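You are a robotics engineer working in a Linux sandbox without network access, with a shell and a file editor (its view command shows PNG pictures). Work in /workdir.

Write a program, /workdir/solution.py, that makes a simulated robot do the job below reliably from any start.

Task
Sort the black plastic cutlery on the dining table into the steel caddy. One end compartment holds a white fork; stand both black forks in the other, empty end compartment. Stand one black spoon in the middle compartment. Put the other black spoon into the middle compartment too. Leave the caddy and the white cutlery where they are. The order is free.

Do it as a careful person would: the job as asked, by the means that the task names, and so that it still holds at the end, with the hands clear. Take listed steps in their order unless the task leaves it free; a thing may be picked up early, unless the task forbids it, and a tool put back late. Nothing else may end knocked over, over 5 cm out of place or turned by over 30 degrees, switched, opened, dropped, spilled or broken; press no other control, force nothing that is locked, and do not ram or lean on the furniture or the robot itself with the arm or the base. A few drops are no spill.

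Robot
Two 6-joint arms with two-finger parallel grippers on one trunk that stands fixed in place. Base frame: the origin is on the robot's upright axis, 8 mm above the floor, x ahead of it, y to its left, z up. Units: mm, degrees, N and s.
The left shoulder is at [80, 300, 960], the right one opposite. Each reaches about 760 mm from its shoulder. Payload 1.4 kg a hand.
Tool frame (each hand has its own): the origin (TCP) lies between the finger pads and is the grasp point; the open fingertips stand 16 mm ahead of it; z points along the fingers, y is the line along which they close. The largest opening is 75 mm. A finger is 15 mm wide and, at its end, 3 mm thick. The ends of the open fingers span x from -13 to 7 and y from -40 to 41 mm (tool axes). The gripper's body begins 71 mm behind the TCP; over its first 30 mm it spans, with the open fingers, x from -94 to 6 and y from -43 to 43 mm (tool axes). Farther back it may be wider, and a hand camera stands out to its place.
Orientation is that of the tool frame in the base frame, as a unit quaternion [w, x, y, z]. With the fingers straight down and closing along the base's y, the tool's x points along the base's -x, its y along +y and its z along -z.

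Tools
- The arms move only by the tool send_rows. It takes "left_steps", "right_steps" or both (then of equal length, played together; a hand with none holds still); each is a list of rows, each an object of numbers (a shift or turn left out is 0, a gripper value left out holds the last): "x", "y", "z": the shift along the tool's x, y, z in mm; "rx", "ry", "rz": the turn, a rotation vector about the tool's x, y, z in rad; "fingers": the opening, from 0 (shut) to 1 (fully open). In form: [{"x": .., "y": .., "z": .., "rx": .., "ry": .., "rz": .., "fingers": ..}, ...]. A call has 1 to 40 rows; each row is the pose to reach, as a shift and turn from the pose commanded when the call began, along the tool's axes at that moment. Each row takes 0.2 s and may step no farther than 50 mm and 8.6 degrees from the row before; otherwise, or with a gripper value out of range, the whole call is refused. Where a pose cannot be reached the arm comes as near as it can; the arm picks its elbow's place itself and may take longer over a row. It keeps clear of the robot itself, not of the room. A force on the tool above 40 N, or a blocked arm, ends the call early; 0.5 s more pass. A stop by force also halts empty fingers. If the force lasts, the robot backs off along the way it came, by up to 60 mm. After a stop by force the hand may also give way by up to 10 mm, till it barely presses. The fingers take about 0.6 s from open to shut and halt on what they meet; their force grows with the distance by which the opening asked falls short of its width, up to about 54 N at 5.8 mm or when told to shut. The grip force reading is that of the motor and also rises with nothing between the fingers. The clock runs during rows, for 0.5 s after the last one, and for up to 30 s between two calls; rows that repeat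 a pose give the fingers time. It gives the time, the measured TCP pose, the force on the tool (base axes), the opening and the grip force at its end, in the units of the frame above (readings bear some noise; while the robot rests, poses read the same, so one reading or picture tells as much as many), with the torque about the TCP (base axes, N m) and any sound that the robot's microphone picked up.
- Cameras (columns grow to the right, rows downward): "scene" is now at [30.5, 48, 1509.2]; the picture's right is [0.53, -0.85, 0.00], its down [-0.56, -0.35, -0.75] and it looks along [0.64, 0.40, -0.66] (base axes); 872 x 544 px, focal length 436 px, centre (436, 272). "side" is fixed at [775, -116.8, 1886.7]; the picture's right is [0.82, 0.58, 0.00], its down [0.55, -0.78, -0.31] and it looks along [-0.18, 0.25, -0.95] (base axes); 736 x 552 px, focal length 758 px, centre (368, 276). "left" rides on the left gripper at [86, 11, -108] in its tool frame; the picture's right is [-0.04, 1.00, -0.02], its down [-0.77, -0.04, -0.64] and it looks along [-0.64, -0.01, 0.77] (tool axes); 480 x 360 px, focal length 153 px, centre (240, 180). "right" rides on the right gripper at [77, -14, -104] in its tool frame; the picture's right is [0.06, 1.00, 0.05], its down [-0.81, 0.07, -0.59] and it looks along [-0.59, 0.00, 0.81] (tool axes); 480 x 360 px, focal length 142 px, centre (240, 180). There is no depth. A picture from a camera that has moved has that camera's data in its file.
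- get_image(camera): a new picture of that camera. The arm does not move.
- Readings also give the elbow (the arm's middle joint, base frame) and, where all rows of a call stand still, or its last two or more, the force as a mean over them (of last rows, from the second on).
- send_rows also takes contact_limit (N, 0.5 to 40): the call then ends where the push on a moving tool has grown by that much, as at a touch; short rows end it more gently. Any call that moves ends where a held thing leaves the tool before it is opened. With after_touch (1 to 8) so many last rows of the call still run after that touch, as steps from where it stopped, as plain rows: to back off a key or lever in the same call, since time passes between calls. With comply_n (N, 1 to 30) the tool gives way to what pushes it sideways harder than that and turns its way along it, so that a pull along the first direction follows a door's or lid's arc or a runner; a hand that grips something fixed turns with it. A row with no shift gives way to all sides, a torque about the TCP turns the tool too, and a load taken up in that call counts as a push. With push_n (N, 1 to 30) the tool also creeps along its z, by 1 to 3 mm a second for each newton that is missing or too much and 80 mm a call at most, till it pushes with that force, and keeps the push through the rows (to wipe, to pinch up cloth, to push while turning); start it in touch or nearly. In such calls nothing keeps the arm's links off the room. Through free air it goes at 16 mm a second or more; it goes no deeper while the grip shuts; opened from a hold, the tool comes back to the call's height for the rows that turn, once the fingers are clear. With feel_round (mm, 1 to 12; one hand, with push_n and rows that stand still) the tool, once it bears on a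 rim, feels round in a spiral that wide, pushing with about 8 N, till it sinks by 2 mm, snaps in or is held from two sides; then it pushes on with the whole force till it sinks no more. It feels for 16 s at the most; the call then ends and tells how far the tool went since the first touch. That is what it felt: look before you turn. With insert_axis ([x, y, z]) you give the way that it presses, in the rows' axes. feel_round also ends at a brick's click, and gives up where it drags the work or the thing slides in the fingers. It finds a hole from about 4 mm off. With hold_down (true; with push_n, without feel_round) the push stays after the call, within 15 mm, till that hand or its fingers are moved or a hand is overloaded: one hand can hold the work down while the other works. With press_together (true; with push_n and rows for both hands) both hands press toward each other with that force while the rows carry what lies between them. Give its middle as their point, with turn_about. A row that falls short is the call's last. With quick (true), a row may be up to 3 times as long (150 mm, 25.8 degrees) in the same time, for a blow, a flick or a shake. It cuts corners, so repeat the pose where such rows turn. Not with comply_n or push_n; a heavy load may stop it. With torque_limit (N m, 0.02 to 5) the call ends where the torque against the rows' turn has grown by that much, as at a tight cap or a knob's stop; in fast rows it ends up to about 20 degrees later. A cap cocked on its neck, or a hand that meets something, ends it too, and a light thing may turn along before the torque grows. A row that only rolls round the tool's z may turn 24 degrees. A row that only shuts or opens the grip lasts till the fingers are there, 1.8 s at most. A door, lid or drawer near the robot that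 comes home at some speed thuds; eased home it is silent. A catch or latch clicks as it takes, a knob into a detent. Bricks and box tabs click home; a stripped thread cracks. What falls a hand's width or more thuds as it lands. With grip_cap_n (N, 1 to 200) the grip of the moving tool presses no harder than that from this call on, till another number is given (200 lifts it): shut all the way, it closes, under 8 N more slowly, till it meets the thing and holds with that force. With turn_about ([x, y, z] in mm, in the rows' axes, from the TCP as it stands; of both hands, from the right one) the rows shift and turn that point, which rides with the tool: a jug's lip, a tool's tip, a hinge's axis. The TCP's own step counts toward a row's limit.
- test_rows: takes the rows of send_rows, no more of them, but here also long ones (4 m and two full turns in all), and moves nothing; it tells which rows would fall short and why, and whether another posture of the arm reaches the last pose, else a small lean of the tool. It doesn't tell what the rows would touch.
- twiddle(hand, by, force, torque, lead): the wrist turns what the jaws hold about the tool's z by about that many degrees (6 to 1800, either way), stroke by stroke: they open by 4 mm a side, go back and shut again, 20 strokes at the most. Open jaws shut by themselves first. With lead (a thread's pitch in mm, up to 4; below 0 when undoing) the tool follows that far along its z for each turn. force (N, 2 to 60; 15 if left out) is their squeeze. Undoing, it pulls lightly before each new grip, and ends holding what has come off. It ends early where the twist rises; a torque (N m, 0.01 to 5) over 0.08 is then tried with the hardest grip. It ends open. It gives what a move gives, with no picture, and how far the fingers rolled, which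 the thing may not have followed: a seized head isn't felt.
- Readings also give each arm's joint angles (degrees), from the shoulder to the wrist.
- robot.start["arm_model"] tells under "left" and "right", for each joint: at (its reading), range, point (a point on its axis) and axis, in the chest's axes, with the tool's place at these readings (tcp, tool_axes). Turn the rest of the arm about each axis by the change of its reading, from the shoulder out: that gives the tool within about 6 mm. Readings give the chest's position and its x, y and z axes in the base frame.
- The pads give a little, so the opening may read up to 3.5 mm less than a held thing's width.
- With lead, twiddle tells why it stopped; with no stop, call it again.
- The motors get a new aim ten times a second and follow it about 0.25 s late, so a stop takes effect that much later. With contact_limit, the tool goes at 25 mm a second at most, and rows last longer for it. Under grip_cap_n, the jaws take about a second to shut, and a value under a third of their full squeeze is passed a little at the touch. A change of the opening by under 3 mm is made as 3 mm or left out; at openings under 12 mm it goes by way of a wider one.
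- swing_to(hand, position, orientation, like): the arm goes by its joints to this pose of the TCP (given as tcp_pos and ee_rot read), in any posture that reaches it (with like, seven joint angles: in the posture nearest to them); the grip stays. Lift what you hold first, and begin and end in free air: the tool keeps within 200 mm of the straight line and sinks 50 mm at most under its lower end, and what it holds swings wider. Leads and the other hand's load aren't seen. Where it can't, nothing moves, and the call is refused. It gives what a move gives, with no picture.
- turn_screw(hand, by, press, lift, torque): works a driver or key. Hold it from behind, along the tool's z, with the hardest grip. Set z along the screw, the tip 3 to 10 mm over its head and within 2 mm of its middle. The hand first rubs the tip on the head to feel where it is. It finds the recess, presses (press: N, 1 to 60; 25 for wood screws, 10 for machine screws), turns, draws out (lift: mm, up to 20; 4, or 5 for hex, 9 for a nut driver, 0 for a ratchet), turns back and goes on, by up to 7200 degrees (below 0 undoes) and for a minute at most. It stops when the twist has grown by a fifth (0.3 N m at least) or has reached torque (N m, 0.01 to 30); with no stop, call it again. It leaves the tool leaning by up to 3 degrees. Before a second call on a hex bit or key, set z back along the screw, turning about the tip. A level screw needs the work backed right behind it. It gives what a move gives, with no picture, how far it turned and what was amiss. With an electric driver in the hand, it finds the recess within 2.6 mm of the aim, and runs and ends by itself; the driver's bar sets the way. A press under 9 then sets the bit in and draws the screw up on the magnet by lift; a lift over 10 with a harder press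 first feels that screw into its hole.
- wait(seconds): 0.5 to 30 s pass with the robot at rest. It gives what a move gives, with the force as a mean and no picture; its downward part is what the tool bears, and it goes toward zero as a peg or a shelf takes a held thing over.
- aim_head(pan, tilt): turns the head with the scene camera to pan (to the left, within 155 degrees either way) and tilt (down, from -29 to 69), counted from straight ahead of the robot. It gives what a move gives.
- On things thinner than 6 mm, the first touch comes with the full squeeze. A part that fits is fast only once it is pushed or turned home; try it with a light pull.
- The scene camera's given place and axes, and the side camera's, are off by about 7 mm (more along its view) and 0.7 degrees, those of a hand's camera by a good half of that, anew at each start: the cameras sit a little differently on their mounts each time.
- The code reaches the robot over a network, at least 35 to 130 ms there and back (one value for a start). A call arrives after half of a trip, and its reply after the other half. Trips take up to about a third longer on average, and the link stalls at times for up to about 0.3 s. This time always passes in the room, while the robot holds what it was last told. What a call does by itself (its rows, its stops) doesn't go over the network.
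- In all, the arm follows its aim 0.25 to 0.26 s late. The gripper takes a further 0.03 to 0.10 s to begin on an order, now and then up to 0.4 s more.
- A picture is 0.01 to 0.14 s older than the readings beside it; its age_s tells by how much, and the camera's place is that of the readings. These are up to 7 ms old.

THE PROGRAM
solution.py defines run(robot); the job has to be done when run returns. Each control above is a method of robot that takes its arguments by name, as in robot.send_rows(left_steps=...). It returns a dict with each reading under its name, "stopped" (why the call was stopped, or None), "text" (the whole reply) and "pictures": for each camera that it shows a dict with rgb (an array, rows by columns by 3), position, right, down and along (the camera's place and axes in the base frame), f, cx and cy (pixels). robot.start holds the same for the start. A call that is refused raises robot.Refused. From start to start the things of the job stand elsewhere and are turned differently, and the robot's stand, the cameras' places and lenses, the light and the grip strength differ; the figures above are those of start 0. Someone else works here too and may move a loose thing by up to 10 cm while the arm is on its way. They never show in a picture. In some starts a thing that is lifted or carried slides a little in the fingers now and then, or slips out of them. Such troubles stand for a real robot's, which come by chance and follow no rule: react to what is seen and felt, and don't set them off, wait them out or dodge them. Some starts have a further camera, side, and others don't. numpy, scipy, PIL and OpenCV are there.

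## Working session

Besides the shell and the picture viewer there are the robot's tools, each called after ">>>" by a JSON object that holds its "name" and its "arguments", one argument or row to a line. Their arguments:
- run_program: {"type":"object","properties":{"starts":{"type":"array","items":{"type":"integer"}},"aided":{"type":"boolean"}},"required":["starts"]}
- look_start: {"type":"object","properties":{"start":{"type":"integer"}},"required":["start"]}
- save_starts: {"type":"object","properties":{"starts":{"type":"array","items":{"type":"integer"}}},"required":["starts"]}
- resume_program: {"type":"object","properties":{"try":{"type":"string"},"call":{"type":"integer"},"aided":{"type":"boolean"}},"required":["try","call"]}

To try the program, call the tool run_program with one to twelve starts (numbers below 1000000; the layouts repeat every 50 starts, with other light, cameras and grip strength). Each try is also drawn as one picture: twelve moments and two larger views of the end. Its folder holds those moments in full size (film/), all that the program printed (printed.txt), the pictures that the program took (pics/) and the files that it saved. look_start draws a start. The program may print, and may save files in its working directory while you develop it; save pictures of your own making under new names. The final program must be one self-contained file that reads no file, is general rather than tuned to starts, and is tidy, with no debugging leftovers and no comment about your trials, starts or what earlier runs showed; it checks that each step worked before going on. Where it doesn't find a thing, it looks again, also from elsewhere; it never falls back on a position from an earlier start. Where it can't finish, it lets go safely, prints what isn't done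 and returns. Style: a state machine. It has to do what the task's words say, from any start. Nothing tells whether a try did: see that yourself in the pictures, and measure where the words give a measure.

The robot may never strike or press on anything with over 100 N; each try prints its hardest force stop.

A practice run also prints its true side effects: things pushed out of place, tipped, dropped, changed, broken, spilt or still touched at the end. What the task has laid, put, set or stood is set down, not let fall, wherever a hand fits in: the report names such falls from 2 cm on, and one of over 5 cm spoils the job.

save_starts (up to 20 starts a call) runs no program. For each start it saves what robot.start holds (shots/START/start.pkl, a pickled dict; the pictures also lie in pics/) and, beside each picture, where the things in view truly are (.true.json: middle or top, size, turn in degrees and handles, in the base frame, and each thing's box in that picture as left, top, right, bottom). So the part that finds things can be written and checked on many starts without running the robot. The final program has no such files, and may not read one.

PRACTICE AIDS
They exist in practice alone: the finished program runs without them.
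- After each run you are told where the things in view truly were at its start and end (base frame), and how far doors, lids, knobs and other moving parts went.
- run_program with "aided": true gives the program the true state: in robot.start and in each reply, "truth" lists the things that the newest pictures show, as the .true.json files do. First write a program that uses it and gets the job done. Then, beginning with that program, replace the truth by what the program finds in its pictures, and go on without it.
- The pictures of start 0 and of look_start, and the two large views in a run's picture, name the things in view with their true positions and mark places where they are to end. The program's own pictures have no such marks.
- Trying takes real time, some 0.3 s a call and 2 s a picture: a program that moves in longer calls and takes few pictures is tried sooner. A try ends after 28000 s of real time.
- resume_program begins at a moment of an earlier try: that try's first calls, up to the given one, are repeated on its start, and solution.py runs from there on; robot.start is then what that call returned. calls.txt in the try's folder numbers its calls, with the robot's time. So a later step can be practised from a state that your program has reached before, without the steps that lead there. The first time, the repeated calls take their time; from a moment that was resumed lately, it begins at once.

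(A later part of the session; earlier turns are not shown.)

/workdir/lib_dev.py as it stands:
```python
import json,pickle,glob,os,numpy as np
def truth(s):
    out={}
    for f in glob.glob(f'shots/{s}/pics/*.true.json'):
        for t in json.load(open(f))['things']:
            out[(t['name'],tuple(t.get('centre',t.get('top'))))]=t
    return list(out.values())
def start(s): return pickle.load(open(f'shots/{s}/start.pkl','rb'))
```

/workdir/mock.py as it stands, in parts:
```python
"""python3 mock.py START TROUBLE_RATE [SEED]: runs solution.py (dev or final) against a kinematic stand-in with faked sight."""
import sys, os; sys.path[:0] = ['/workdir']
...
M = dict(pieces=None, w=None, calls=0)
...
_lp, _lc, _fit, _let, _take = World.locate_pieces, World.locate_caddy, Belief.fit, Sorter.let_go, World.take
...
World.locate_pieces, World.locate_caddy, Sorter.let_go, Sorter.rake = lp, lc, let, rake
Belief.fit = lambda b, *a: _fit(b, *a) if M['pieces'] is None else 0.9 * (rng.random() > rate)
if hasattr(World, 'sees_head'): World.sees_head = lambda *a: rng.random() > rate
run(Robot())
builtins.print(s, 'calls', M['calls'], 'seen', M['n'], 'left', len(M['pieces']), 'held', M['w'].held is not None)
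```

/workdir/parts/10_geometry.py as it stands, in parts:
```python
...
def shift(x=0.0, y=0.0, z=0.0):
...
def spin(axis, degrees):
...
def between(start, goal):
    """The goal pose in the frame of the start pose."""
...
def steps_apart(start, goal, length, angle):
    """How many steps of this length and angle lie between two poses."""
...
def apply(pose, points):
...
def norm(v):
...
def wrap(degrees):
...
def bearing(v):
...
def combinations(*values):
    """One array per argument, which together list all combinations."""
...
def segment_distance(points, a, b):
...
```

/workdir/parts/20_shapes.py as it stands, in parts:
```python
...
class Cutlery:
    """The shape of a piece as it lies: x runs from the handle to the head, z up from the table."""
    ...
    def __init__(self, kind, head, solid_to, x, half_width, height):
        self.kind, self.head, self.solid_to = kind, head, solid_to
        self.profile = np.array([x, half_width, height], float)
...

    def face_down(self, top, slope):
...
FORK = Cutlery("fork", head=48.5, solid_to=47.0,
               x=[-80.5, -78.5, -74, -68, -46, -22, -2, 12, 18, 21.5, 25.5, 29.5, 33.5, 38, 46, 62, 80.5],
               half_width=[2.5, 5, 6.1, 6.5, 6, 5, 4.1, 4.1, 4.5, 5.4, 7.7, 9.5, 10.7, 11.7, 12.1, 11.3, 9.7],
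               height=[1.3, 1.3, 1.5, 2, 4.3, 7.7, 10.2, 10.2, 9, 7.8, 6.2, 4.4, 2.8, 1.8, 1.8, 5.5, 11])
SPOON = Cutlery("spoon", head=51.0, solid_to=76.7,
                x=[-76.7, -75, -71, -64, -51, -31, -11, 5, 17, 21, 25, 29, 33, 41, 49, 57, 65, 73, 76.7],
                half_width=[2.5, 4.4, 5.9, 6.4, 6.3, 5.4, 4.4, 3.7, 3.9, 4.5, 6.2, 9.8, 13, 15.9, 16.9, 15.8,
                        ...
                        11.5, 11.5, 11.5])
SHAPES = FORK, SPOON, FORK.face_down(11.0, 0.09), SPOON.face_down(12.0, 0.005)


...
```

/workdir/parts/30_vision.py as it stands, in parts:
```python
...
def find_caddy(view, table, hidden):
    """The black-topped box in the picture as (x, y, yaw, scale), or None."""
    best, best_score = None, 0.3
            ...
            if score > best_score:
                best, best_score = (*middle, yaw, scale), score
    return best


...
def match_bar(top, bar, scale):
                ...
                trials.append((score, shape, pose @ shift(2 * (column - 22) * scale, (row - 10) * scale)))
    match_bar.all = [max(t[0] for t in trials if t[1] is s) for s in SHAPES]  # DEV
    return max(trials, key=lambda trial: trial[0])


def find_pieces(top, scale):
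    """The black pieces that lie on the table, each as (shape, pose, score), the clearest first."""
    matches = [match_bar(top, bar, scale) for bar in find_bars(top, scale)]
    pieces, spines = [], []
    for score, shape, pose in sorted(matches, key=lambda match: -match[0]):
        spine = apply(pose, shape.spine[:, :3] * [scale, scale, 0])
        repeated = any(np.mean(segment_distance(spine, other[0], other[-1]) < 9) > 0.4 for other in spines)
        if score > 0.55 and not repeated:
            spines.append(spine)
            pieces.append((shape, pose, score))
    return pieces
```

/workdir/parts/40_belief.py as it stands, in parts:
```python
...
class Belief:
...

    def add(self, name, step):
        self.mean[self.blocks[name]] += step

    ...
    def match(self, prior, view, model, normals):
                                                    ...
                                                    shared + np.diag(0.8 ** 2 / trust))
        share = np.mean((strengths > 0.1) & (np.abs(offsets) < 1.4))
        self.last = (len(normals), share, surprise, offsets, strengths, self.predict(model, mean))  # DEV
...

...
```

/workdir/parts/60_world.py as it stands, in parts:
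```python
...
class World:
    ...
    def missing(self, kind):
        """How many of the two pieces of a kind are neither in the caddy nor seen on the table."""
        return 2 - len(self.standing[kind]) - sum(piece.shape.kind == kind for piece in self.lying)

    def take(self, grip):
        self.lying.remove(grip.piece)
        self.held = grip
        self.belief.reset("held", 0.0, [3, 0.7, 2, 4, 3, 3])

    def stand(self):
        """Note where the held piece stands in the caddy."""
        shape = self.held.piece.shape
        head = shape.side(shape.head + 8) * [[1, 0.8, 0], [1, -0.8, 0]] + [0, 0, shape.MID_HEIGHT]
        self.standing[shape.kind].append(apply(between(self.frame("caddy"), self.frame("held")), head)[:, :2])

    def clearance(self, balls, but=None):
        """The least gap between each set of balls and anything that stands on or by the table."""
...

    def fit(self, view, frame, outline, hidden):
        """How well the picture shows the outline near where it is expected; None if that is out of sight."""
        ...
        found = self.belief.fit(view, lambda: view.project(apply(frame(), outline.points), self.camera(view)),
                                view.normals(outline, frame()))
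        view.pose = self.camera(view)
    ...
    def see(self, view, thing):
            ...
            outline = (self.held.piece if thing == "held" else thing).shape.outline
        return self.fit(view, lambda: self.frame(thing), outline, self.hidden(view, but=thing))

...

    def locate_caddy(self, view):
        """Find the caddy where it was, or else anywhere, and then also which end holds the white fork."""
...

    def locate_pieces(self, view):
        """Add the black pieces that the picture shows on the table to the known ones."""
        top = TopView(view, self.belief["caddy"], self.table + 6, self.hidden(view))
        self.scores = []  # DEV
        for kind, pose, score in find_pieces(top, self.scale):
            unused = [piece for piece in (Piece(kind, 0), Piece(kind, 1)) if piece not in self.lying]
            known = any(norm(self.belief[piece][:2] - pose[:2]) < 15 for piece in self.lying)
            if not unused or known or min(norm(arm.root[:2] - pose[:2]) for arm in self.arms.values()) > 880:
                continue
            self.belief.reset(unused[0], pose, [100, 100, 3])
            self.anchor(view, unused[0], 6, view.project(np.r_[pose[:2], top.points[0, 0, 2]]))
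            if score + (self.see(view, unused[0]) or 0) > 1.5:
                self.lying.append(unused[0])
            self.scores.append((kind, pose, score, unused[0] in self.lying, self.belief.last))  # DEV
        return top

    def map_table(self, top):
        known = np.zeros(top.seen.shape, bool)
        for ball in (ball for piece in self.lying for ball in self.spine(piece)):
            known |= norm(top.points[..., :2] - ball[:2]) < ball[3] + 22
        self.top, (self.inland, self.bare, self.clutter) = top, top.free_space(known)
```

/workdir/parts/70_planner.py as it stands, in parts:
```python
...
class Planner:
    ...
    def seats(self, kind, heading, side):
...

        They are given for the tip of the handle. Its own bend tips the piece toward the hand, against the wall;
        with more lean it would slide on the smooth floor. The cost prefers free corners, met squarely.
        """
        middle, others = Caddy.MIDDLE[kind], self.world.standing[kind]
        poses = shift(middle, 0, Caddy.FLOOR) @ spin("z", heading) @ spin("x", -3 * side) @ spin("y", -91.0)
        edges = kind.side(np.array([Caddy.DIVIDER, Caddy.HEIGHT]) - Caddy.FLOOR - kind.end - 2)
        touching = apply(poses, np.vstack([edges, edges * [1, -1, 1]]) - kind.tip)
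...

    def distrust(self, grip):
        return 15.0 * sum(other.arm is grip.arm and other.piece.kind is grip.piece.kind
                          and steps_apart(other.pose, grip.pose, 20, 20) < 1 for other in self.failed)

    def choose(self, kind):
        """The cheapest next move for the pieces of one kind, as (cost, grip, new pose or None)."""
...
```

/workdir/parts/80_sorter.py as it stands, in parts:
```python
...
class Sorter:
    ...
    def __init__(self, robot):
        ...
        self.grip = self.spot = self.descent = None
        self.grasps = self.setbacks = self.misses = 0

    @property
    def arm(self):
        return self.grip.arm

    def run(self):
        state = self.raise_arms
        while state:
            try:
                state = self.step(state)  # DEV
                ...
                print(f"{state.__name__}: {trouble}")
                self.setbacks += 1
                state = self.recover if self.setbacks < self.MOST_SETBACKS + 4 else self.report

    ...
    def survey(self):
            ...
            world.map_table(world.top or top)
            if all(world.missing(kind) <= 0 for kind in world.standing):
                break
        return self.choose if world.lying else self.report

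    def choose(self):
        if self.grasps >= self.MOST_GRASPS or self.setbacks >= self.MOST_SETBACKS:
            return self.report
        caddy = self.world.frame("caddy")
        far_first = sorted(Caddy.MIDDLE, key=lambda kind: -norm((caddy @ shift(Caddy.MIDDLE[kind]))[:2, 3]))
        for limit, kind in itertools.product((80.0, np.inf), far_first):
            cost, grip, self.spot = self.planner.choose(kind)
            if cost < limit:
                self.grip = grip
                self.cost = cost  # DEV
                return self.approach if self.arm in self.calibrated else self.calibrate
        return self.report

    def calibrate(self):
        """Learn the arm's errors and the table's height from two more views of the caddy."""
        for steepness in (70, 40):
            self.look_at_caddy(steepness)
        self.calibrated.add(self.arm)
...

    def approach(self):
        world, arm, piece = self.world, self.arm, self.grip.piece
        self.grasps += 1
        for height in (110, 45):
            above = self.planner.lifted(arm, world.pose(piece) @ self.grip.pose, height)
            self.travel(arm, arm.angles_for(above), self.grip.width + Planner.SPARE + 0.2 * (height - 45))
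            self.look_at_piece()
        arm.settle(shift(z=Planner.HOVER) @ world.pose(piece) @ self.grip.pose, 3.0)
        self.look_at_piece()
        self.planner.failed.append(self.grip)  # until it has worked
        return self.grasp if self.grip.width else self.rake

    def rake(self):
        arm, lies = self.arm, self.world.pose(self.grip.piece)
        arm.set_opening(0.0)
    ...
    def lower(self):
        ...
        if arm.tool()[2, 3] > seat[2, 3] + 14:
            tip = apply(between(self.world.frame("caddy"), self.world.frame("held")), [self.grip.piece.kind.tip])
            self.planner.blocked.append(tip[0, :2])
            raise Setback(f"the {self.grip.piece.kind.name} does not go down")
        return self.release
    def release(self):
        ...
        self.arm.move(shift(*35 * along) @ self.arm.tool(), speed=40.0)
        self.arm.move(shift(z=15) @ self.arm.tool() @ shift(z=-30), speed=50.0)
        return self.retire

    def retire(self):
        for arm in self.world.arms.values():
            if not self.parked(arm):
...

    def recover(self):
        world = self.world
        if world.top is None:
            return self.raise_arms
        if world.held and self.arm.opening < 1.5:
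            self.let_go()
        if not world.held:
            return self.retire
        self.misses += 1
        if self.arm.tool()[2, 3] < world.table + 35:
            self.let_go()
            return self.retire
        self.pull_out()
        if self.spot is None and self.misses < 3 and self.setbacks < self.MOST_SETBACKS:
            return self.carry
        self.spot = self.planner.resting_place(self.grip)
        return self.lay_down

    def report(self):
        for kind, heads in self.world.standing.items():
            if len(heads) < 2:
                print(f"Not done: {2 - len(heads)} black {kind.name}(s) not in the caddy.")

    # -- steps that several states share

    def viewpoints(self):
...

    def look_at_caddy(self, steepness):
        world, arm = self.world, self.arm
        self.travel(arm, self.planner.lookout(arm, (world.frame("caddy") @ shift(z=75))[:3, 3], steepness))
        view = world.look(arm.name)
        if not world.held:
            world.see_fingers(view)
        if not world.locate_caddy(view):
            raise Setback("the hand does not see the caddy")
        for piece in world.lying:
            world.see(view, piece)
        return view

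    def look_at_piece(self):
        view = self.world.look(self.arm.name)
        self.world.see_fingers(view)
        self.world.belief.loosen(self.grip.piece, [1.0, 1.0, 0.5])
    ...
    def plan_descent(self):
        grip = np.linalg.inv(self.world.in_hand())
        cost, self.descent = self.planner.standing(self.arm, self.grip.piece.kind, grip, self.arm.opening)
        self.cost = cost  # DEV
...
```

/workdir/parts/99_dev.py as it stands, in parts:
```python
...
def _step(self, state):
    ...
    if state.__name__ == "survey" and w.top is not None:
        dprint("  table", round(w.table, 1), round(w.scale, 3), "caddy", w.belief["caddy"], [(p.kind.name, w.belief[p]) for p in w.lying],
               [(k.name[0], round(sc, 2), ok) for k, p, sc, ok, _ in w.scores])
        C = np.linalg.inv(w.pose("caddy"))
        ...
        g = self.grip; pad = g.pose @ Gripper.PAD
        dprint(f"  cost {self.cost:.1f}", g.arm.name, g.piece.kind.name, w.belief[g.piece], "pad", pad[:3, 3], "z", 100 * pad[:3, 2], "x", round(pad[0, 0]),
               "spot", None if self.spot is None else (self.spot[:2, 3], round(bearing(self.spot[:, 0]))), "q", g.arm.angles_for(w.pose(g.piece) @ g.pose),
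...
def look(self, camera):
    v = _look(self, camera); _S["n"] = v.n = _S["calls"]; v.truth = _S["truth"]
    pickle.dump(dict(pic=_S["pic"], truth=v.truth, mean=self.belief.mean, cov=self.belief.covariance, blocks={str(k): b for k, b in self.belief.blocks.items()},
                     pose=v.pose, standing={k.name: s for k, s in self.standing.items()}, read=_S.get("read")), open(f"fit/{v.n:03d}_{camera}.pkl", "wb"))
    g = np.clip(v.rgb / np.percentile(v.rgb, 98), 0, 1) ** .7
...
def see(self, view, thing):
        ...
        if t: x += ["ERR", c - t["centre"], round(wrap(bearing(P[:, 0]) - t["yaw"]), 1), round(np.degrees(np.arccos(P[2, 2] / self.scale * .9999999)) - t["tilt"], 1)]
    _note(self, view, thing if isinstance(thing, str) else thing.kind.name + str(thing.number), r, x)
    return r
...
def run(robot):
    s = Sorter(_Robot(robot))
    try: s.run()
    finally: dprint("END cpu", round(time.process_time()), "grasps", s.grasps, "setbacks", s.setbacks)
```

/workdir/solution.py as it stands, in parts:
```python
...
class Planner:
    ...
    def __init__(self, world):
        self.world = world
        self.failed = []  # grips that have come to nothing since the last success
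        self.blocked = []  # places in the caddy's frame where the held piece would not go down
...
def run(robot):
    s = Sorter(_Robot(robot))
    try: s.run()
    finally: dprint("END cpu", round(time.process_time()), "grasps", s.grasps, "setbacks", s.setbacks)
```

```bash
cd /workdir && cat > tmp/t_id2.py <<'E'
"""outline shares of all four shapes for candidates in logged survey views and for the piece in approach views"""
import sys,os; os.environ['OMP_NUM_THREADS']=os.environ['OPENBLAS_NUM_THREADS']='1'; sys.path[:0]=['.','tmp']
from replay import *
from multiprocessing import Pool
def four(w,v,p):
    b=w.belief; st=b.mean,b.covariance; o=[]
    for p.shape in SHAPES:
        b.mean,b.covariance=st; v.pose=w.camera(v); r=w.see(v,p)
        n,sh,su,off,sg,_=b.last if r is not None else (0,0,0,np.zeros(1),np.zeros(1),0)
        o.append((sh,np.mean((sg>.1)*np.exp(-.5*(off/1.0)**2)),su,n))
    b.mean,b.covariance=st; v.pose=w.camera(v); return np.array(o)
def one(name):
    out=[]; states={}; st=None; blk={}
    for l in open(f'runs/{name}/log.txt'):
        if l.startswith('=='): st=l.split()[1]; k=0
        m=re.match(r'\s+(\d+) (scene|left|right) (\w+)',l)
        if m:
            if int(m[1]) not in states: states[int(m[1])]=(st,k); k+=1
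            blk[int(m[1])]=m[3]
    for n,v,d in views(name):
        if n not in states or n<4 or n>330: continue
        st,k=states[n]
        if st not in('survey','approach'): continue
        w=world_at(name,v,d); p=Piece()
        T=[t for t in d['truth'] if 'plastic' in t['name'] and t['centre'][2]<w.table+20]
        def label(xy,yaw):
            t=min(T,key=lambda t:norm(xy-t['centre'][:2]),default=None)
            ok=t is not None and norm(xy-t['centre'][:2])<18 and abs(wrap(yaw-t['yaw']))<12
            return (('spoon' in t['name'])+2*(t['tilt']>90)) if ok else -1
        if st=='approach':
            key=[x for x in w.belief.blocks if isinstance(x,str) and 'Piece' in x]
            key=min(key,key=lambda x:min(segment_distance(w.arms[v.name].tool()[:2,3],*(w.belief[x][:2]+e*spin('z',w.belief[x][2])[:2,0] for e in(-30,60))),999)+1000*(blk[n][-1]!=x[-2]))
            w.belief.blocks[p]=w.belief.blocks[key]; w.see_fingers(v); w.belief.loosen(p,[2,2,1.5])
            out.append((name,n,f'app{k}',label(w.belief[p][:2],w.belief[p][2]),0,0,four(w,v,p))); continue
        w.see(v,'caddy'); top=TopView(v,w.belief['caddy'],w.table+6,w.hidden(v))
        for shape,pose,score in find_pieces(top,w.scale):
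            dk=np.median(top.lookup(top.dark,apply(pose,shape.spine[:,:3]*w.scale)))
            if score+.3*dk<.8 or min(norm(a.root[:2]-pose[:2,3]) for a in w.arms.values())>880: continue
            w.belief.reset(p,[*pose[:2,3],bearing(pose[:,0])],[100,100,3]); w.anchor(v,p,6,v.project(pose[:3,3]))
            out.append((name,n,'scene' if v.name=='scene' else 'hand',label(pose[:2,3],bearing(pose[:,0])),score,dk,four(w,v,p)))
    return out
if __name__=='__main__':
    names=[os.path.basename(p) for p in sorted(glob.glob('runs/015_*')+glob.glob('runs/021_*')) if 'start10' not in p]
    R=sum(Pool(2).map(one,names,1),[]); pickle.dump(R,open('tmp/id2.pkl','wb'))
E
cat > tmp/t_id3.py <<'E'
import pickle,numpy as np,collections
np.set_printoptions(precision=2,suppress=True,linewidth=200)
R=pickle.load(open('tmp/id2.pkl','rb')); print(len(R))
for cam in ('scene','hand','app0','app1','app2'):
  for t in (-1,0,1,2,3):
    X=[r for r in R if r[3]==t and r[2]==cam]
    if not X: continue
    A=np.array([r[6] for r in X]); sc=np.array([r[4] for r in X]); dk=np.array([r[5] for r in X])
    if t<0: print(cam,t,len(X),'share',np.percentile(A[:,:,0].max(1),[50,90,100]),'sum',np.percentile(A[:,:,0].max(1)+sc,[50,90,100]),'sum3',np.percentile(A[:,:,0].max(1)+sc+.3*dk,[50,90,100])); continue
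    f=lambda M:(np.percentile(M[:,t]-M[:,t^2],[0,10,50]),np.percentile(np.maximum(M[:,t],M[:,t^2])-np.maximum(M[:,t^1],M[:,t^3]),[0,10,50]))
    print(cam,t,len(X),'min sum',(A[:,t,0]+sc).min().round(2),(A[:,t,0]+sc+.3*dk).min().round(2),'face/kind margin: share',*f(A[:,:,0]),'soft',*f(A[:,:,1]),'soft-sur',*f(A[:,:,1]-.005*A[:,:,2]*np.where(A[:,:,3]<0,4,1)))
E
time timeout 570 python3 tmp/t_id2.py 2>&1 | tail -5; python3 tmp/t_id3.py
```

```text
real	9m30.025s
user	0m0.542s
sys	0m0.108s
Traceback (most recent call last):
  File "/workdir/tmp/t_id3.py", line 3, in <module>
    R=pickle.load(open('tmp/id2.pkl','rb')); print(len(R))
                  ~~~~^^^^^^^^^^^^^^^^^^^^
FileNotFoundError: [Errno 2] No such file or directory: 'tmp/id2.pkl'
```

```bash
cd /workdir && pkill -f t_id2; (time python3 tmp/t_id2.py) 2>&1 | tail -5; python3 tmp/t_id3.py
```

```text
Still running in the background as job /tmp/bash_jobs.1000/25eb620cb14a (pid 5688).
```

```bash
cd /workdir && python3 - <<'E'
from sub import *
import re
# ---- planner: kind -> shape
s=open(P).read()
s=s.replace('Caddy.MIDDLE[kind]','Caddy.MIDDLE[KIND]').replace('standing[kind]','standing[KIND]')
s=re.sub(r'\bkind\b','shape',s).replace('KIND','shape.kind')
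open(P,'w').write(s)
sub(P,'''        poses = shift(middle, 0, Caddy.FLOOR) @ spin("z", heading) @ spin("x", -3 * side) @ spin("y", -91.0)
''','''        lean = 3.8 + np.degrees((shape.tip[2] - shape.MID_HEIGHT) / shape.end)
        poses = shift(middle, 0, Caddy.FLOOR) @ spin("z", heading) @ spin("x", -3 * side) @ spin("y", -90 - lean)
''')
sub(P,"Its own bend tips the piece toward the hand, against the wall;","Its weight just tips the piece toward the hand, against the wall;")
subdef(P,'distrust','''
    def distrust(self, grip):
        return 4.0 * sum(other.arm is grip.arm and other.piece.shape is grip.piece.shape
                         and steps_apart(other.pose, grip.pose, 20, 20) < 1 for other in self.failed) ** 2
''')
sub(P,'''        finals = {arm: self.head_grips(arm, shape) for arm in self.world.arms.values()}
        pieces = [piece for piece in self.world.lying if piece.shape is shape]
''','''        pieces = [piece for piece in self.world.lying if piece.shape is shape]
        finals = {arm: self.head_grips(arm, shape) for arm in self.world.arms.values()}
''')
# ---- belief
sub(B,'''    def add(self, name, step):''','''    def save(self):
        return self.mean.copy(), self.covariance.copy(), dict(self.blocks)

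    def restore(self, saved):
        self.mean, self.covariance, self.blocks = saved

    def add(self, name, step):''')
# ---- world
subdef(W,'missing','''
    def count(self, kind):
        """How many pieces of a kind are known, in the caddy and on the table."""
        return len(self.standing[kind]) + sum(piece.shape.kind == kind for piece in self.lying)

    def missing(self):
        return len(self.pieces) - sum(self.count(kind) for kind in self.standing)
''')
subdef(W,'take','''
    def take(self, grip):
        if self.missing() < 0:  # then the last one of this kind has not stayed in the caddy
            del self.standing[grip.piece.shape.kind][-1:]
        self.lying.remove(grip.piece)
        self.held = grip
        self.belief.reset("held", 0.0, [3, 0.7, 2, 4, 3, 3])

    def in_caddy(self, points):
        """Points of the held piece in the caddy's frame."""
        return apply(between(self.frame("caddy"), self.frame("held")), points)
''')
sub(W,'''append(apply(between(self.frame("caddy"), self.frame("held")), head)[:, :2])''','append(self.in_caddy(head)[:, :2])')
subdef(W,'locate_caddy','''
    def identify(self, view, piece):
        """Give a piece that is not listed as lying the shape that fits best; returns how well it does."""
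        before, trials = self.belief.save(), []
        for piece.shape in SHAPES:
            self.belief.restore(before)
            view.pose = self.camera(view)
            share = self.see(view, piece) or 0.0
            expected = 0.06 * (self.count(piece.shape.kind) < 2) + 0.04 * (piece.shape in (FORK, SPOON))
            trials.append((share + expected, share, piece.shape, self.belief.save()))
        _, share, piece.shape, after = max(trials, key=lambda trial: trial[0])
        self.belief.restore(after)
        view.pose = self.camera(view)
        return share

    def locate_caddy(self, view):
        """Find the caddy where it was, or else anywhere."""
        before, known = self.belief.save(), "caddy" in self.belief.blocks
        if known and self.see(view, "caddy"):
            return True
        found = find_caddy(view, self.table, self.hidden(view, but="caddy"))
        if found is None:
            return False
        turned = known and abs(wrap(found[2] - self.belief["caddy"][2])) > 90
        self.anchor(view, "caddy", found, Caddy.HEIGHT)
        if not self.see(view, "caddy"):
            self.belief.restore(before)
            return False
        if turned or not (known or self.white_end_ahead(view)):
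            self.belief.add("caddy", [0, 0, 180])
        return True

    def white_end_ahead(self, view):
        """Whether the brightest thing in the caddy's black opening is in the end that its x points to."""
        x, y = combinations(np.arange(36, 82, 1.5), np.arange(-38, 39, 1.5))
        opening = np.c_[x, y, 0 * x + Caddy.HEIGHT]
        opening = opening[Caddy.sideways(opening) < -6]
        pixels = view.project(apply(self.frame("caddy"), [opening, opening * [-1, 1, 1]]))
        ahead, behind = np.percentile(view.sample(pixels, view.gray, 0.0), 98, axis=1)
        self.ends = ahead, behind  # DEV
        return ahead > behind
''')
subdef(W,'anchor','''
    def anchor(self, view, thing, found, height):
        """Enter a thing found at x, y and yaw, tied to the ray on which its point at this height appears."""
        self.belief.reset(thing, found, [100, 100, 4])

        def pixel():
            return view.project(apply(self.frame(thing), [[0, 0, height]]), self.camera(view))[0]

        for axis, value in enumerate(pixel()):
            self.belief.measure(lambda: pixel()[axis], value, 3.0)
''')
subdef(W,'locate_pieces','''
    def locate_pieces(self, view):
        """Add the black pieces that the picture shows on the table to the known ones."""
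        top = TopView(view, self.belief["caddy"], self.table + Cutlery.MID_HEIGHT, self.hidden(view))
        self.scores = []  # DEV
        for found, score in find_pieces(top, self.scale):
            piece = next((piece for piece in self.pieces if piece not in self.lying), None)
            known = any(norm(self.belief[other][:2] - found[:2]) < 15 for other in self.lying)
            if not piece or known or min(norm(arm.root[:2] - found[:2]) for arm in self.arms.values()) > 880:
                continue
            before = self.belief.save()
            self.anchor(view, piece, found, Cutlery.MID_HEIGHT)
            share = self.identify(view, piece)
            if score + share > 1.7:
                self.lying.append(piece)
            else:
                self.belief.restore(before)
            self.scores.append((SHAPES.index(piece.shape), round(float(score), 2), round(float(share), 2)))  # DEV
        return top
''')
sub(V,'''    """The black-topped box in the picture as (x, y, yaw, scale), or None."""''','''    """The black-topped box in the picture as (x, y, yaw), or None."""''')
sub(V,"(*middle, yaw, scale), score","(*middle, yaw), score")
s=open(V).read(); a=s.index('def find_pieces')
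s=s[:a]+'''def find_pieces(top, scale):
    """Where black pieces may lie, each as (x, y, yaw) with a score for shape and darkness, the clearest first."""
    matches = [match_bar(top, bar, scale) for bar in find_bars(top, scale)]
    pieces, spines = [], []
    for likeness, shape, pose in sorted(matches, key=lambda match: -match[0]):
        spine = apply(pose, shape.spine[:, :3] * [scale, scale, 0])
        score = likeness + 0.3 * np.median(top.lookup(top.dark, spine))
        repeated = any(np.mean(segment_distance(spine, other[0], other[-1]) < 9) > 0.4 for other in spines)
        if score > 0.8 and not repeated:
            spines.append(spine)
            pieces.append(((*pose[:2, 3], bearing(pose[:, 0])), score))
    return pieces


'''
s=s.replace("    match_bar.all = [max(t[0] for t in trials if t[1] is s) for s in SHAPES]  # DEV\n","")
open(V,'w').write(s)

# ---- sorter
s=open(S).read().replace('self.grip.piece.kind.name','self.kind').replace('self.grip.piece.kind,','self.grip.piece.shape,'); open(S,'w').write(s)
sub(S,"        self.grasps = self.setbacks = self.misses = 0\n","        self.setbacks = []\n        self.grasps = self.misses = self.unfound = 0\n")
sub(S,'''        return self.grip.arm
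''','''        return self.grip.arm

    @property
    def kind(self):
        return self.grip.piece.shape.kind
''')
sub(S,'''                self.setbacks += 1
                state = self.recover if self.setbacks < self.MOST_SETBACKS + 4 else self.report''','''                self.setbacks.append(str(trouble))
                state = self.recover if len(self.setbacks) < self.MOST_SETBACKS + 8 else self.report''')
sub(S,'''            if all(world.missing(kind) <= 0 for kind in world.standing):
                break
''','''            if world.missing() <= (self.unfound if world.lying else 0):
                break
        self.unfound = max(world.missing(), 0)
''')
subdef(S,'choose','''
    def choose(self):
        """Pick the next move; the farther compartment is filled first, while the way to it is open."""
        if self.grasps >= self.MOST_GRASPS or len(self.setbacks) >= self.MOST_SETBACKS:
            return self.report
        shapes = [shape for shape in SHAPES if any(piece.shape is shape for piece in self.world.lying)]
        shapes.sort(key=lambda shape: -norm((self.world.frame("caddy") @ shift(Caddy.MIDDLE[shape.kind]))[:2, 3]))
        for limit, shape in itertools.product((80.0, 250.0, np.inf), shapes):
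            cost, grip, self.spot = self.planner.choose(shape)
            if cost < limit:
                self.grip = grip
                self.cost = cost  # DEV
                return self.approach if self.arm in self.calibrated else self.calibrate
        return self.report
''')
subdef(S,'approach','''
    def approach(self):
        world, arm, piece = self.world, self.arm, self.grip.piece
        self.grasps += 1
        self.planner.failed.append(self.grip)  # until it has worked
        for height in (110, 45):
            above = self.planner.lifted(arm, world.pose(piece) @ self.grip.pose, height)
            self.travel(arm, arm.angles_for(above), self.grip.width + Planner.SPARE + 0.2 * (height - 45))
            if not self.piece_is_as_planned():
                return self.choose
        arm.settle(shift(z=Planner.HOVER) @ world.pose(piece) @ self.grip.pose, 3.0)
        self.look_at_piece()
        return self.grasp if self.grip.width else self.rake
''')
sub(S,'''            tip = apply(between(self.world.frame("caddy"), self.world.frame("held")), [self.grip.piece.kind.tip])
            self.planner.blocked.append(tip[0, :2])
''','''            self.planner.blocked.append(self.world.in_caddy([self.grip.piece.shape.tip])[0, :2])
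''')
subdef(S,'recover','''
    def recover(self):
        world = self.world
        if world.top is None:
            return self.raise_arms
        if world.held and (self.arm.opening < 1.5 or "left the tool" in self.setbacks[-1]):
            below = world.in_caddy(self.grip.piece.shape.spine[:7, :3]) * [1, 1, 0]
            if Caddy.room(below, Caddy.MIDDLE[self.kind]).min() > 0:  # it has slid into its compartment
                world.stand()
            self.let_go()
        if not world.held:
            return self.retire
        self.misses += 1
        if self.arm.tool()[2, 3] < world.table + 35 or self.misses > 5:
            self.let_go()
            return self.retire
        self.pull_out()
        if self.spot is None and self.misses < 3 and len(self.setbacks) < self.MOST_SETBACKS:
            return self.carry
        self.spot = self.planner.resting_place(self.grip)
        return self.lay_down
''')
subdef(S,'report','''
    def report(self):
        for kind, heads in self.world.standing.items():
            left = max(self.world.count(kind), 2) - len(heads)
            if left:
                print(f"Not done: {left} black {kind}(s) not put into the caddy.")
''')
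subdef(S,'look_at_caddy','''
    def look_at_caddy(self, steepness):
        """A picture in which the hand's camera sees the caddy; tries other places if the first one fails."""
        world, arm = self.world, self.arm
        for angle in (steepness, 55, 80):
            self.travel(arm, self.planner.lookout(arm, (world.frame("caddy") @ shift(z=75))[:3, 3], angle))
            view = world.look(arm.name)
            if not world.held:
                world.see_fingers(view)
            if world.locate_caddy(view):
                for piece in world.lying:
                    world.see(view, piece)
                return view
        raise Setback("the hand does not see the caddy")
''')
E
```

```text
(no output)
```

```bash
cat /tmp/bash_jobs.1000/25eb620cb14a/stdout
```

```text
real	9m52.723s
user	18m15.289s
sys	0m19.614s
717
scene -1 185 share [0.56 0.62 0.73] sum [1.25 1.38 1.49] sum3 [1.4  1.58 1.67]
scene 0 151 min sum 1.71 1.86 face/kind margin: share [-0.14 -0.01  0.04] [0.08 0.1  0.15] soft [-0.01 -0.    0.08] [0.09 0.13 0.17] soft-sur [-0.01 -0.    0.08] [0.09 0.13 0.17]
scene 1 45 min sum 1.79 1.98 face/kind margin: share [-0.01  0.    0.06] [0.09 0.11 0.12] soft [0.02 0.07 0.13] [0.11 0.12 0.13] soft-sur [0.02 0.09 0.15] [0.11 0.12 0.13]
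scene 2 6 min sum 1.88 2.14 face/kind margin: share [0.09 0.1  0.11] [0.09 0.1  0.13] soft [0.13 0.13 0.15] [0.09 0.1  0.12] soft-sur [0.17 0.18 0.19] [0.07 0.08 0.1 ]
scene 3 14 min sum 1.84 2.06 face/kind margin: share [0.   0.01 0.03] [0.06 0.07 0.1 ] soft [0.12 0.15 0.22] [0.1  0.13 0.14] soft-sur [0.13 0.17 0.25] [0.11 0.13 0.16]
hand -1 8 share [0.5  0.56 0.58] sum [1.17 1.29 1.31] sum3 [1.31 1.53 1.54]
hand 2 2 min sum 1.83 2.08 face/kind margin: share [0.11 0.12 0.18] [0.06 0.07 0.1 ] soft [0.16 0.17 0.21] [0.11 0.12 0.13] soft-sur [0.16 0.17 0.22] [0.12 0.13 0.14]
hand 3 7 min sum 1.68 1.76 face/kind margin: share [0.15 0.17 0.25] [0.1  0.11 0.17] soft [0.24 0.24 0.26] [0.09 0.1  0.19] soft-sur [0.25 0.26 0.29] [0.11 0.12 0.21]
app0 0 51 min sum 0.75 0.75 face/kind margin: share [-0.08 -0.01  0.  ] [0.14 0.17 0.24] soft [-0.03  0.    0.06] [0.15 0.18 0.22] soft-sur [-0.03 -0.    0.06] [0.16 0.18 0.22]
app0 1 47 min sum 0.72 0.72 face/kind margin: share [-0.08 -0.01  0.03] [0.08 0.12 0.19] soft [-0.08 -0.03  0.03] [0.1  0.14 0.19] soft-sur [-0.09 -0.03  0.04] [0.11 0.13 0.19]
app0 2 1 min sum 1.0 1.0 face/kind margin: share [0.26 0.26 0.26] [0.06 0.06 0.06] soft [0.24 0.24 0.24] [0.14 0.14 0.14] soft-sur [0.22 0.22 0.22] [0.11 0.11 0.11]
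app0 3 4 min sum 0.94 0.94 face/kind margin: share [0.06 0.07 0.14] [0.18 0.19 0.2 ] soft [0.15 0.15 0.15] [0.13 0.13 0.18] soft-sur [0.14 0.14 0.15] [0.12 0.12 0.18]
app1 -1 6 share [0.   0.09 0.11] sum [0.   0.09 0.11] sum3 [0.   0.09 0.11]
app1 0 50 min sum 0.76 0.76 face/kind margin: share [-0.06 -0.01  0.03] [0.08 0.17 0.25] soft [-0.    0.01  0.05] [0.06 0.16 0.23] soft-sur [-0.    0.01  0.05] [0.06 0.16 0.23]
app1 1 42 min sum 0.63 0.63 face/kind margin: share [-0.18 -0.03  0.08] [0.03 0.11 0.22] soft [-0.23 -0.02  0.11] [0.07 0.14 0.21] soft-sur [-0.23 -0.01  0.11] [0.08 0.15 0.21]
app1 2 1 min sum 1.0 1.0 face/kind margin: share [0.29 0.29 0.29] [0.18 0.18 0.18] soft [0.32 0.32 0.32] [0.22 0.22 0.22] soft-sur [0.3 0.3 0.3] [0.21 0.21 0.21]
app1 3 2 min sum 1.0 1.0 face/kind margin: share [0.12 0.13 0.17] [0.27 0.28 0.3 ] soft [0.2 0.2 0.2] [0.28 0.28 0.29] soft-sur [0.2 0.2 0.2] [0.28 0.28 0.29]
app2 0 50 min sum 0.72 0.72 face/kind margin: share [-0.09 -0.    0.08] [0.05 0.15 0.25] soft [-0.01  0.    0.08] [0.04 0.13 0.23] soft-sur [-0.01  0.    0.08] [0.04 0.13 0.23]
app2 1 42 min sum 0.64 0.64 face/kind margin: share [-0.15  0.01  0.15] [0.02 0.14 0.23] soft [-0.18  0.01  0.15] [-0.01  0.11  0.22] soft-sur [-0.17  0.03  0.17] [0.01 0.13 0.22]
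app2 2 1 min sum 1.0 1.0 face/kind margin: share [0.23 0.23 0.23] [0.25 0.25 0.25] soft [0.31 0.31 0.31] [0.24 0.24 0.24] soft-sur [0.3 0.3 0.3] [0.25 0.25 0.25]
app2 3 2 min sum 1.0 1.0 face/kind margin: share [0.15 0.15 0.16] [0.27 0.28 0.31] soft [0.13 0.13 0.16] [0.27 0.28 0.3 ] soft-sur [0.18 0.19 0.23] [0.27 0.27 0.29]
```

```bash
cd /workdir && python3 - <<'E'
import pickle,numpy as np,collections
np.set_printoptions(precision=2,suppress=True,linewidth=200)
R=pickle.load(open('tmp/id2.pkl','rb'))
for cam in ('scene','hand','app0','app1','app2'):
    X=[r for r in R if r[3]>=0 and r[2]==cam]; F=[r for r in R if r[3]<0 and r[2]==cam]
    print(cam,'true soft',np.percentile([r[6][r[3],1] for r in X],[0,2,10,50]),'sum',np.percentile([r[6][r[3],1]+r[4]+.3*r[5] for r in X],[0,2,10,50]),
      F and ('false',np.percentile([r[6][:,1].max() for r in F],[50,90,100]),np.percentile([r[6][:,1].max()+r[4]+.3*r[5] for r in F],[50,90,100])))
for r in R:
    if r[3] in(0,1) and r[6][r[3],1]-r[6][r[3]^2,1]<-.04: print(r[:4],r[6][:,0],r[6][:,1],r[6][:,2],r[6][:,3])
E
```

```text
scene true soft [0.79 0.79 0.88 0.96] sum [1.84 1.84 1.92 2.06] ('false', array([0.48, 0.54, 0.59]), array([1.33, 1.51, 1.54]))
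hand true soft [0.84 0.85 0.87 0.91] sum [1.7  1.73 1.84 1.98] ('false', array([0.44, 0.5 , 0.5 ]), array([1.26, 1.46, 1.47]))
app0 true soft [0.67 0.69 0.77 0.89] sum [0.67 0.69 0.77 0.89] []
app1 true soft [0.49 0.65 0.73 0.87] sum [0.49 0.65 0.73 0.87] ('false', array([0.  , 0.08, 0.1 ]), array([0.  , 0.08, 0.1 ]))
app2 true soft [0.55 0.64 0.75 0.84] sum [0.55 0.64 0.75 0.84] []
('015_start0', 82, 'app0', 1) [0.88 1.   0.85 1.  ] [0.83 0.92 0.82 0.98] [3.38 0.62 3.54 2.81] [74. 78. 74. 78.]
('015_start2', 74, 'app0', 1) [0.61 0.79 0.59 0.83] [0.55 0.74 0.59 0.8 ] [1.31 0.89 0.83 0.57] [74. 78. 74. 78.]
('021_start12', 48, 'app0', 1) [0.69 0.79 0.7  0.87] [0.62 0.72 0.62 0.79] [0.22 0.3  0.3  0.26] [74. 78. 74. 78.]
('021_start12', 50, 'app1', 1) [0.54 0.81 0.59 0.85] [0.51 0.71 0.54 0.78] [1.7  0.57 2.19 1.49] [74. 78. 74. 78.]
('021_start12', 52, 'app2', 1) [0.53 0.64 0.5  0.78] [0.45 0.55 0.43 0.71] [2.98 0.21 3.51 3.01] [74. 78. 74. 78.]
('021_start14', 120, 'app0', 1) [0.55 0.73 0.55 0.78] [0.51 0.67 0.55 0.75] [0.63 0.69 0.43 0.47] [74. 78. 74. 78.]
('021_start14', 122, 'app1', 1) [0.53 0.63 0.55 0.81] [0.47 0.49 0.55 0.72] [0.65 0.93 1.05 0.86] [74. 78. 74. 78.]
('021_start9', 11, 'app1', 1) [0.54 0.69 0.55 0.79] [0.52 0.64 0.54 0.75] [1.81 0.3  2.22 1.93] [74. 78. 74. 78.]
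('021_start9', 13, 'app2', 1) [0.53 0.64 0.54 0.79] [0.5  0.55 0.51 0.73] [1.99 0.41 2.53 3.19] [74. 78. 74. 78.]
```

```bash
cd /workdir && python3 - <<'E'
import cv2,numpy as np,glob
ims=[cv2.imread(glob.glob(f'runs/{r}/fit/{n:03d}_*.jpg')[0]) for r,n in (('021_start12',52),('021_start14',122),('021_start9',13),('015_start0',82))]
ims=[cv2.resize(i[0:460,330:630],None,fx=1.3,fy=1.3) for i in ims]
cv2.imwrite('tmp/m.png',np.hstack(ims))
E
```

```text
(no output)
```

View /workdir/tmp/m.png

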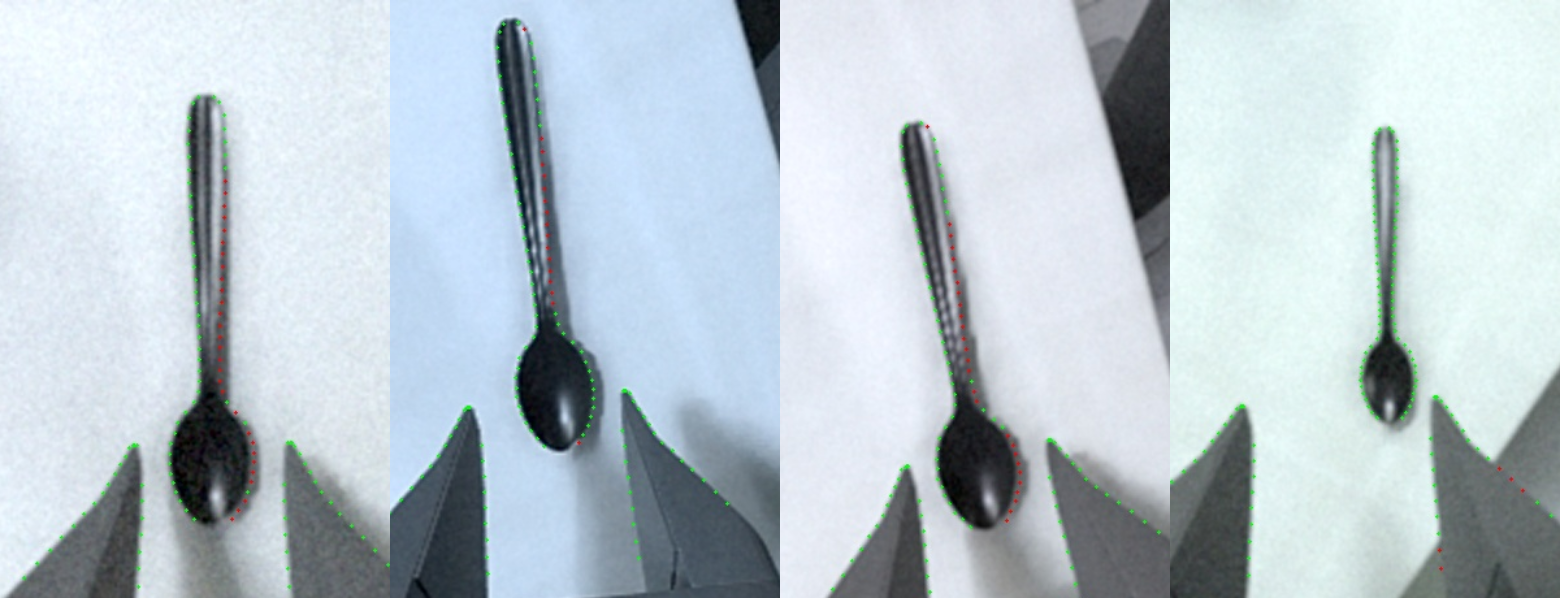

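```bash
cd /workdir && python3 - <<'E'
from sub import *
sub(H,"SHAPES = FORK, SPOON, FORK.face_down(11.0, 0.09), SPOON.face_down(12.0, 0.005)\n","FACE_UP = FORK, SPOON\nFACE_DOWN = FORK.face_down(11.0, 0.09), SPOON.face_down(12.0, 0.005)\nSHAPES = FACE_UP + FACE_DOWN\n")
sub(B,"share = np.mean((strengths > 0.1) & (np.abs(offsets) < 1.4))","share = np.mean((strengths > 0.1) * np.exp(-0.5 * offsets ** 2))")
subdef(B,'fit','''
    def fit(self, view, model, normals, least):
        """Take in an outline, whose pixels the model gives; returns the share of it that was found, or 0."""
        share, mean, covariance = self.match(self.covariance, view, model, normals)
        if share < 0.7:  # perhaps the belief is too sure of what this picture can tell
            first = self.last  # DEV
            bolder = self.match(4 * self.covariance - 3 * covariance, view, model, normals)
            self.last = (-self.last[0], *self.last[1:]) if bolder[0] > max(0.7, share + 0.15) else first  # DEV
            if bolder[0] > max(0.7, share + 0.15):
                share, mean, covariance = bolder
        if share < least:
            return 0.0
        self.mean, self.covariance = mean, covariance
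        return share
''')
sub(W,"def fit(self, view, frame, outline, hidden):","def fit(self, view, frame, outline, hidden, least=0.55):")
sub(W,"view.normals(outline, frame()))","view.normals(outline, frame()), least)")
sub(W,'''        return self.fit(view, lambda: self.frame(thing), outline, self.hidden(view, but=thing))''','''        least = 0.42 if thing in self.pieces else 0.55  # a lying piece's shadow may hide one side of it
        return self.fit(view, lambda: self.frame(thing), outline, self.hidden(view, but=thing), least)''')
sub(W,'''    def identify(self, view, piece):
        """Give a piece that is not listed as lying the shape that fits best; returns how well it does."""''','''    def identify(self, view, piece, shapes):
        """Give a piece on the table the shape that fits best; returns how well it does."""''')
sub(W,"for piece.shape in SHAPES:","for piece.shape in shapes:")
sub(W,'''            expected = 0.06 * (self.count(piece.shape.kind) < 2) + 0.04 * (piece.shape in (FORK, SPOON))
''','''            others = self.count(piece.shape.kind) - (piece in self.lying)
            expected = 0.05 * (others < 2) + 0.06 * (piece.shape in FACE_UP)
''')
sub(W,"self.identify(view, piece)\n            if score + share > 1.7:","self.identify(view, piece, SHAPES)\n            if score + share > 1.65:")
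subdef(S,'approach','''
    def approach(self):
        """Go down over the piece in three stages, finding it anew at each."""
        world, arm, piece = self.world, self.arm, self.grip.piece
        planned = piece.shape
        self.grasps += 1
        self.planner.failed.append(self.grip)  # until it has worked
        for height in (110, 45):
            above = self.planner.lifted(arm, world.pose(piece) @ self.grip.pose, height)
            self.travel(arm, arm.angles_for(above), self.grip.width + Planner.SPARE + 0.2 * (height - 45))
            self.look_at_piece(FACE_UP if planned in FACE_UP else FACE_DOWN)
            if piece.shape is not planned:
                return self.choose
        arm.settle(shift(z=Planner.HOVER) @ world.pose(piece) @ self.grip.pose, 3.0)
        self.look_at_piece([planned])
        return self.grasp if self.grip.width else self.rake
''')
subdef(S,'look_at_piece','''
    def look_at_piece(self, shapes):
        view = self.world.look(self.arm.name)
        self.world.see_fingers(view)
        self.world.belief.loosen(self.grip.piece, [1.0, 1.0, 0.5])
        if not self.world.identify(view, self.grip.piece, shapes):
            raise Setback("the piece is not where it was")
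''')
sub(S,'''speed=50.0)
        return self.retire

    def retire''','''speed=50.0)
        self.world.look(self.arm.name)  # DEV
        return self.retire

    def retire''')
# a Grip keeps its own shape, since Piece objects are reused
s=open(D).read()
s=s.replace('(p.kind.name, w.belief[p])','(SHAPES.index(p.shape), w.belief[p].round())').replace('[(k.name[0], round(sc, 2), ok) for k, p, sc, ok, _ in w.scores]','w.scores')
s=s.replace('g.piece.kind.name','g.piece.shape.kind + "v" * (g.piece.shape in FACE_DOWN)').replace('{k.name: s for k, s in self.standing.items()}','self.standing')
s=s.replace('thing.kind.name + str(thing.number)','thing.shape.kind + "v" * (thing.shape in FACE_DOWN) + str(self.pieces.index(thing))')
s=s.replace('blocks={str(k): b','blocks={(f"Piece({self.pieces.index(k)})" if k in self.pieces else str(k)): b').replace('"setbacks", s.setbacks','"setbacks", len(s.setbacks)')
s=s.replace('    s = Sorter(_Robot(robot))\n','    pickle.dump({k: v for k, v in robot.start.items()}, open("start.pkl", "wb"))\n    s = Sorter(_Robot(robot))\n')
open(D,'w').write(s)
E
grep -n "Grip(" parts/*.py; grep -n "def distrust" -A4 parts/70_planner.py
```

```text
parts/70_planner.py:158:            yield from ((c, Grip(arm, piece, pose, width), None) for c, pose in zip(cost, poses))
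parts/70_planner.py:179:                yield from ((c, Grip(arm, piece, poses[k], width), spot) for c, spot in zip(total, spots[best]))
parts/70_planner.py:195:        grip = Grip(arm, piece, poses[np.argmin(strain)], 0.0)
206:    def distrust(self, grip):
207-        return 4.0 * sum(other.arm is grip.arm and other.piece.shape is grip.piece.shape
208-                         and steps_apart(other.pose, grip.pose, 20, 20) < 1 for other in self.failed) ** 2
209-
210-    def choose(self, shape):
```

```bash
cd /workdir && cat build.sh && python3 - <<'E'
from sub import *
sub(S,"self.planner.failed.append(self.grip)  #","self.planner.failed.append((planned, self.grip))  #")
subdef(P,'distrust','''
    def distrust(self, grip):
        return 4.0 * sum(other.arm is grip.arm and shape is grip.piece.shape
                         and steps_apart(other.pose, grip.pose, 20, 20) < 1 for shape, other in self.failed) ** 2
''')
sub(P,"# grips that have come to nothing since the last success","# shapes and grips that have come to nothing since the last success")
sub(D,"    try: s.run()\n","    for k, v in globals().get('PRESET', {}).items(): s.world.standing[k] = [np.array(h) for h in v]\n    try: s.run()\n")
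sub('mock.py',"Belief.fit = lambda b, *a: _fit(b, *a) if M['pieces'] is None else 0.9 * (rng.random() > rate)","""Belief.fit = lambda b, *a: _fit(b, *a) if M['pieces'] is None else 0.9 * (rng.random() > rate)
_id = World.identify
World.identify = lambda w, v, p, sh: _id(w, v, p, sh if M['pieces'] is None else [p.shape])""")
E
cat > preset.py <<'E'
"""python3 preset.py RUN CALL: appends what stood in the caddy at that picture to the dev build (for resume)"""
import sys,glob,pickle
d=pickle.load(open(glob.glob(f'runs/{sys.argv[1]}/fit/{int(sys.argv[2]):03d}_*.pkl')[0],'rb'))
open('solution.py','a').write('PRESET = '+repr({k:[h.tolist() for h in v] for k,v in d['standing'].items()})+'\n')
E
bash build.sh dev; (python3 mock.py 0 0.03 & python3 mock.py 8 0.05; wait) 2>&1 | tail; grep '!!' /tmp/mock8/log.txt | head -20; python3 preset.py 021_start20 218; tail -1 solution.py | cut -c1-100
```

```text
#!/bin/bash
# build.sh dev|final
cd /workdir
if [ "$1" = final ]; then cat parts/[1-8]*.py | grep -v '# DEV$' > solution.py; else cat parts/[1-9]*.py > solution.py; fi
python3 -m py_compile solution.py && wc -l solution.py
1556 solution.py
  File "/workdir/solution.py", line 703, in ease
    self.glide(shift(z=6) @ self.reading, 100.0)
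    ~~~~~~~~~~^^^^^^^^^^^^^^^^^^^^^^^^^^^^^^^^^^
  File "/workdir/solution.py", line 682, in glide
    self.send([self.command @ from_six(step * row / count) for row in range(1, count + 1)])
    ~~~~~~~~~^^^^^^^^^^^^^^^^^^^^^^^^^^^^^^^^^^^^^^^^^^^^^^^^^^^^^^^^^^^^^^^^^^^^^^^^^^^^^^
  File "/workdir/solution.py", line 1501, in send
    x = "tip", apply(between(w.pose("caddy"), w.frame("held")), [[-w.held.piece.kind.end, 0, 1.3]])[0]
                                                                   ^^^^^^^^^^^^^^^^^
AttributeError: 'Piece' object has no attribute 'kind'
!! calibrate: mock stop
!! retire: mock stop
PRESET = {'fork': [[[-77.05673175561051, 35.88329798949941], [-77.13873551768425, 17.391803760922162
```

```bash
cd /workdir && sed -i 's/\[\[-w.held.piece.kind.end, 0, 1.3\]\]/[w.held.piece.shape.tip]/' parts/99_dev.py && bash build.sh dev; (python3 mock.py 0 0.03 & python3 mock.py 8 0.05; wait) 2>&1 | tail; grep '!!' /tmp/mock8/log.txt | head -20; python3 preset.py 021_start20 218
```

```text
1556 solution.py
8 calls 228 seen 4 left 0 held False
0 calls 293 seen 3 left 0 held False
!! calibrate: mock stop
!! retire: mock stop
!! lay_down: mock stop
!! approach: the piece is not where it was
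!! retire: mock stop
!! retire: mock stop
!! carry: mock stop
!! lift: mock stop
!! grasp: mock stop
!! aim: the caddy is not where it was
```

>>> {"name": "resume_program", "arguments": {
  "try": "021_start20",
  "call": 217,
  "aided": true
}}

```text
start 20: the program crashed; ended at 324 s after 0 calls; force stops 0; side effects: black fork was dropped, not set down; picture: runs/022_start20/film.png
truly, at the start (base frame, mm): plastic fork middle [664.0, 27.0, 811.0], turned -173.0 degrees; left caddy compartment top [744.0, 145.0, 815.0], turned -14.0 degrees; plastic fork middle [530.0, 109.0, 811.0], turned -178.0 degrees; plastic spoon middle [732.0, 320.0, 811.0], turned 168.0 degrees; middle caddy compartment top [805.0, 130.0, 815.0], turned -14.0 degrees; plastic spoon middle [483.0, 275.0, 811.0], turned -83.0 degrees; plastic fork middle [794.0, -183.0, 811.0], turned 94.0 degrees; cutlery caddy middle [805.0, 130.0, 871.0], turned -14.0 degrees; plastic fork middle [811.0, -156.0, 809.0], turned 97.0 degrees
truly, at the end (base frame, mm): plastic fork middle [572.0, 183.0, 809.0], turned -82.0 degrees; left caddy compartment top [743.0, 145.0, 815.0], turned -14.0 degrees; plastic fork middle [725.0, 174.0, 901.0], turned 140.0 degrees; plastic spoon middle [776.0, 111.0, 898.0], turned -176.0 degrees; middle caddy compartment top [804.0, 130.0, 815.0], turned -14.0 degrees; plastic spoon middle [787.0, 159.0, 898.0], turned 108.0 degrees
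Traceback (most recent call last):
  File "solution.py", line 1553, in run
    s = Sorter(_Robot(robot))
  File "solution.py", line 1170, in __init__
    self.robot, self.world = robot, World(robot)
                                    ~~~~~^^^^^^^
  File "solution.py", line 738, in __init__
    self.arms = {name: Arm(robot, name, self.belief) for name in ("left", "right")}
                       ~~~^^^^^^^^^^^^^^^^^^^^^^^^^^
  File "solution.py", line 622, in __init__
    self.camera = between(self.reading, View(name, robot.start["pictures"][name]).given)
                                                   ~~~~~~~~~~~~~~~~~~~~~~~^^^^^^
KeyError: 'left'
```

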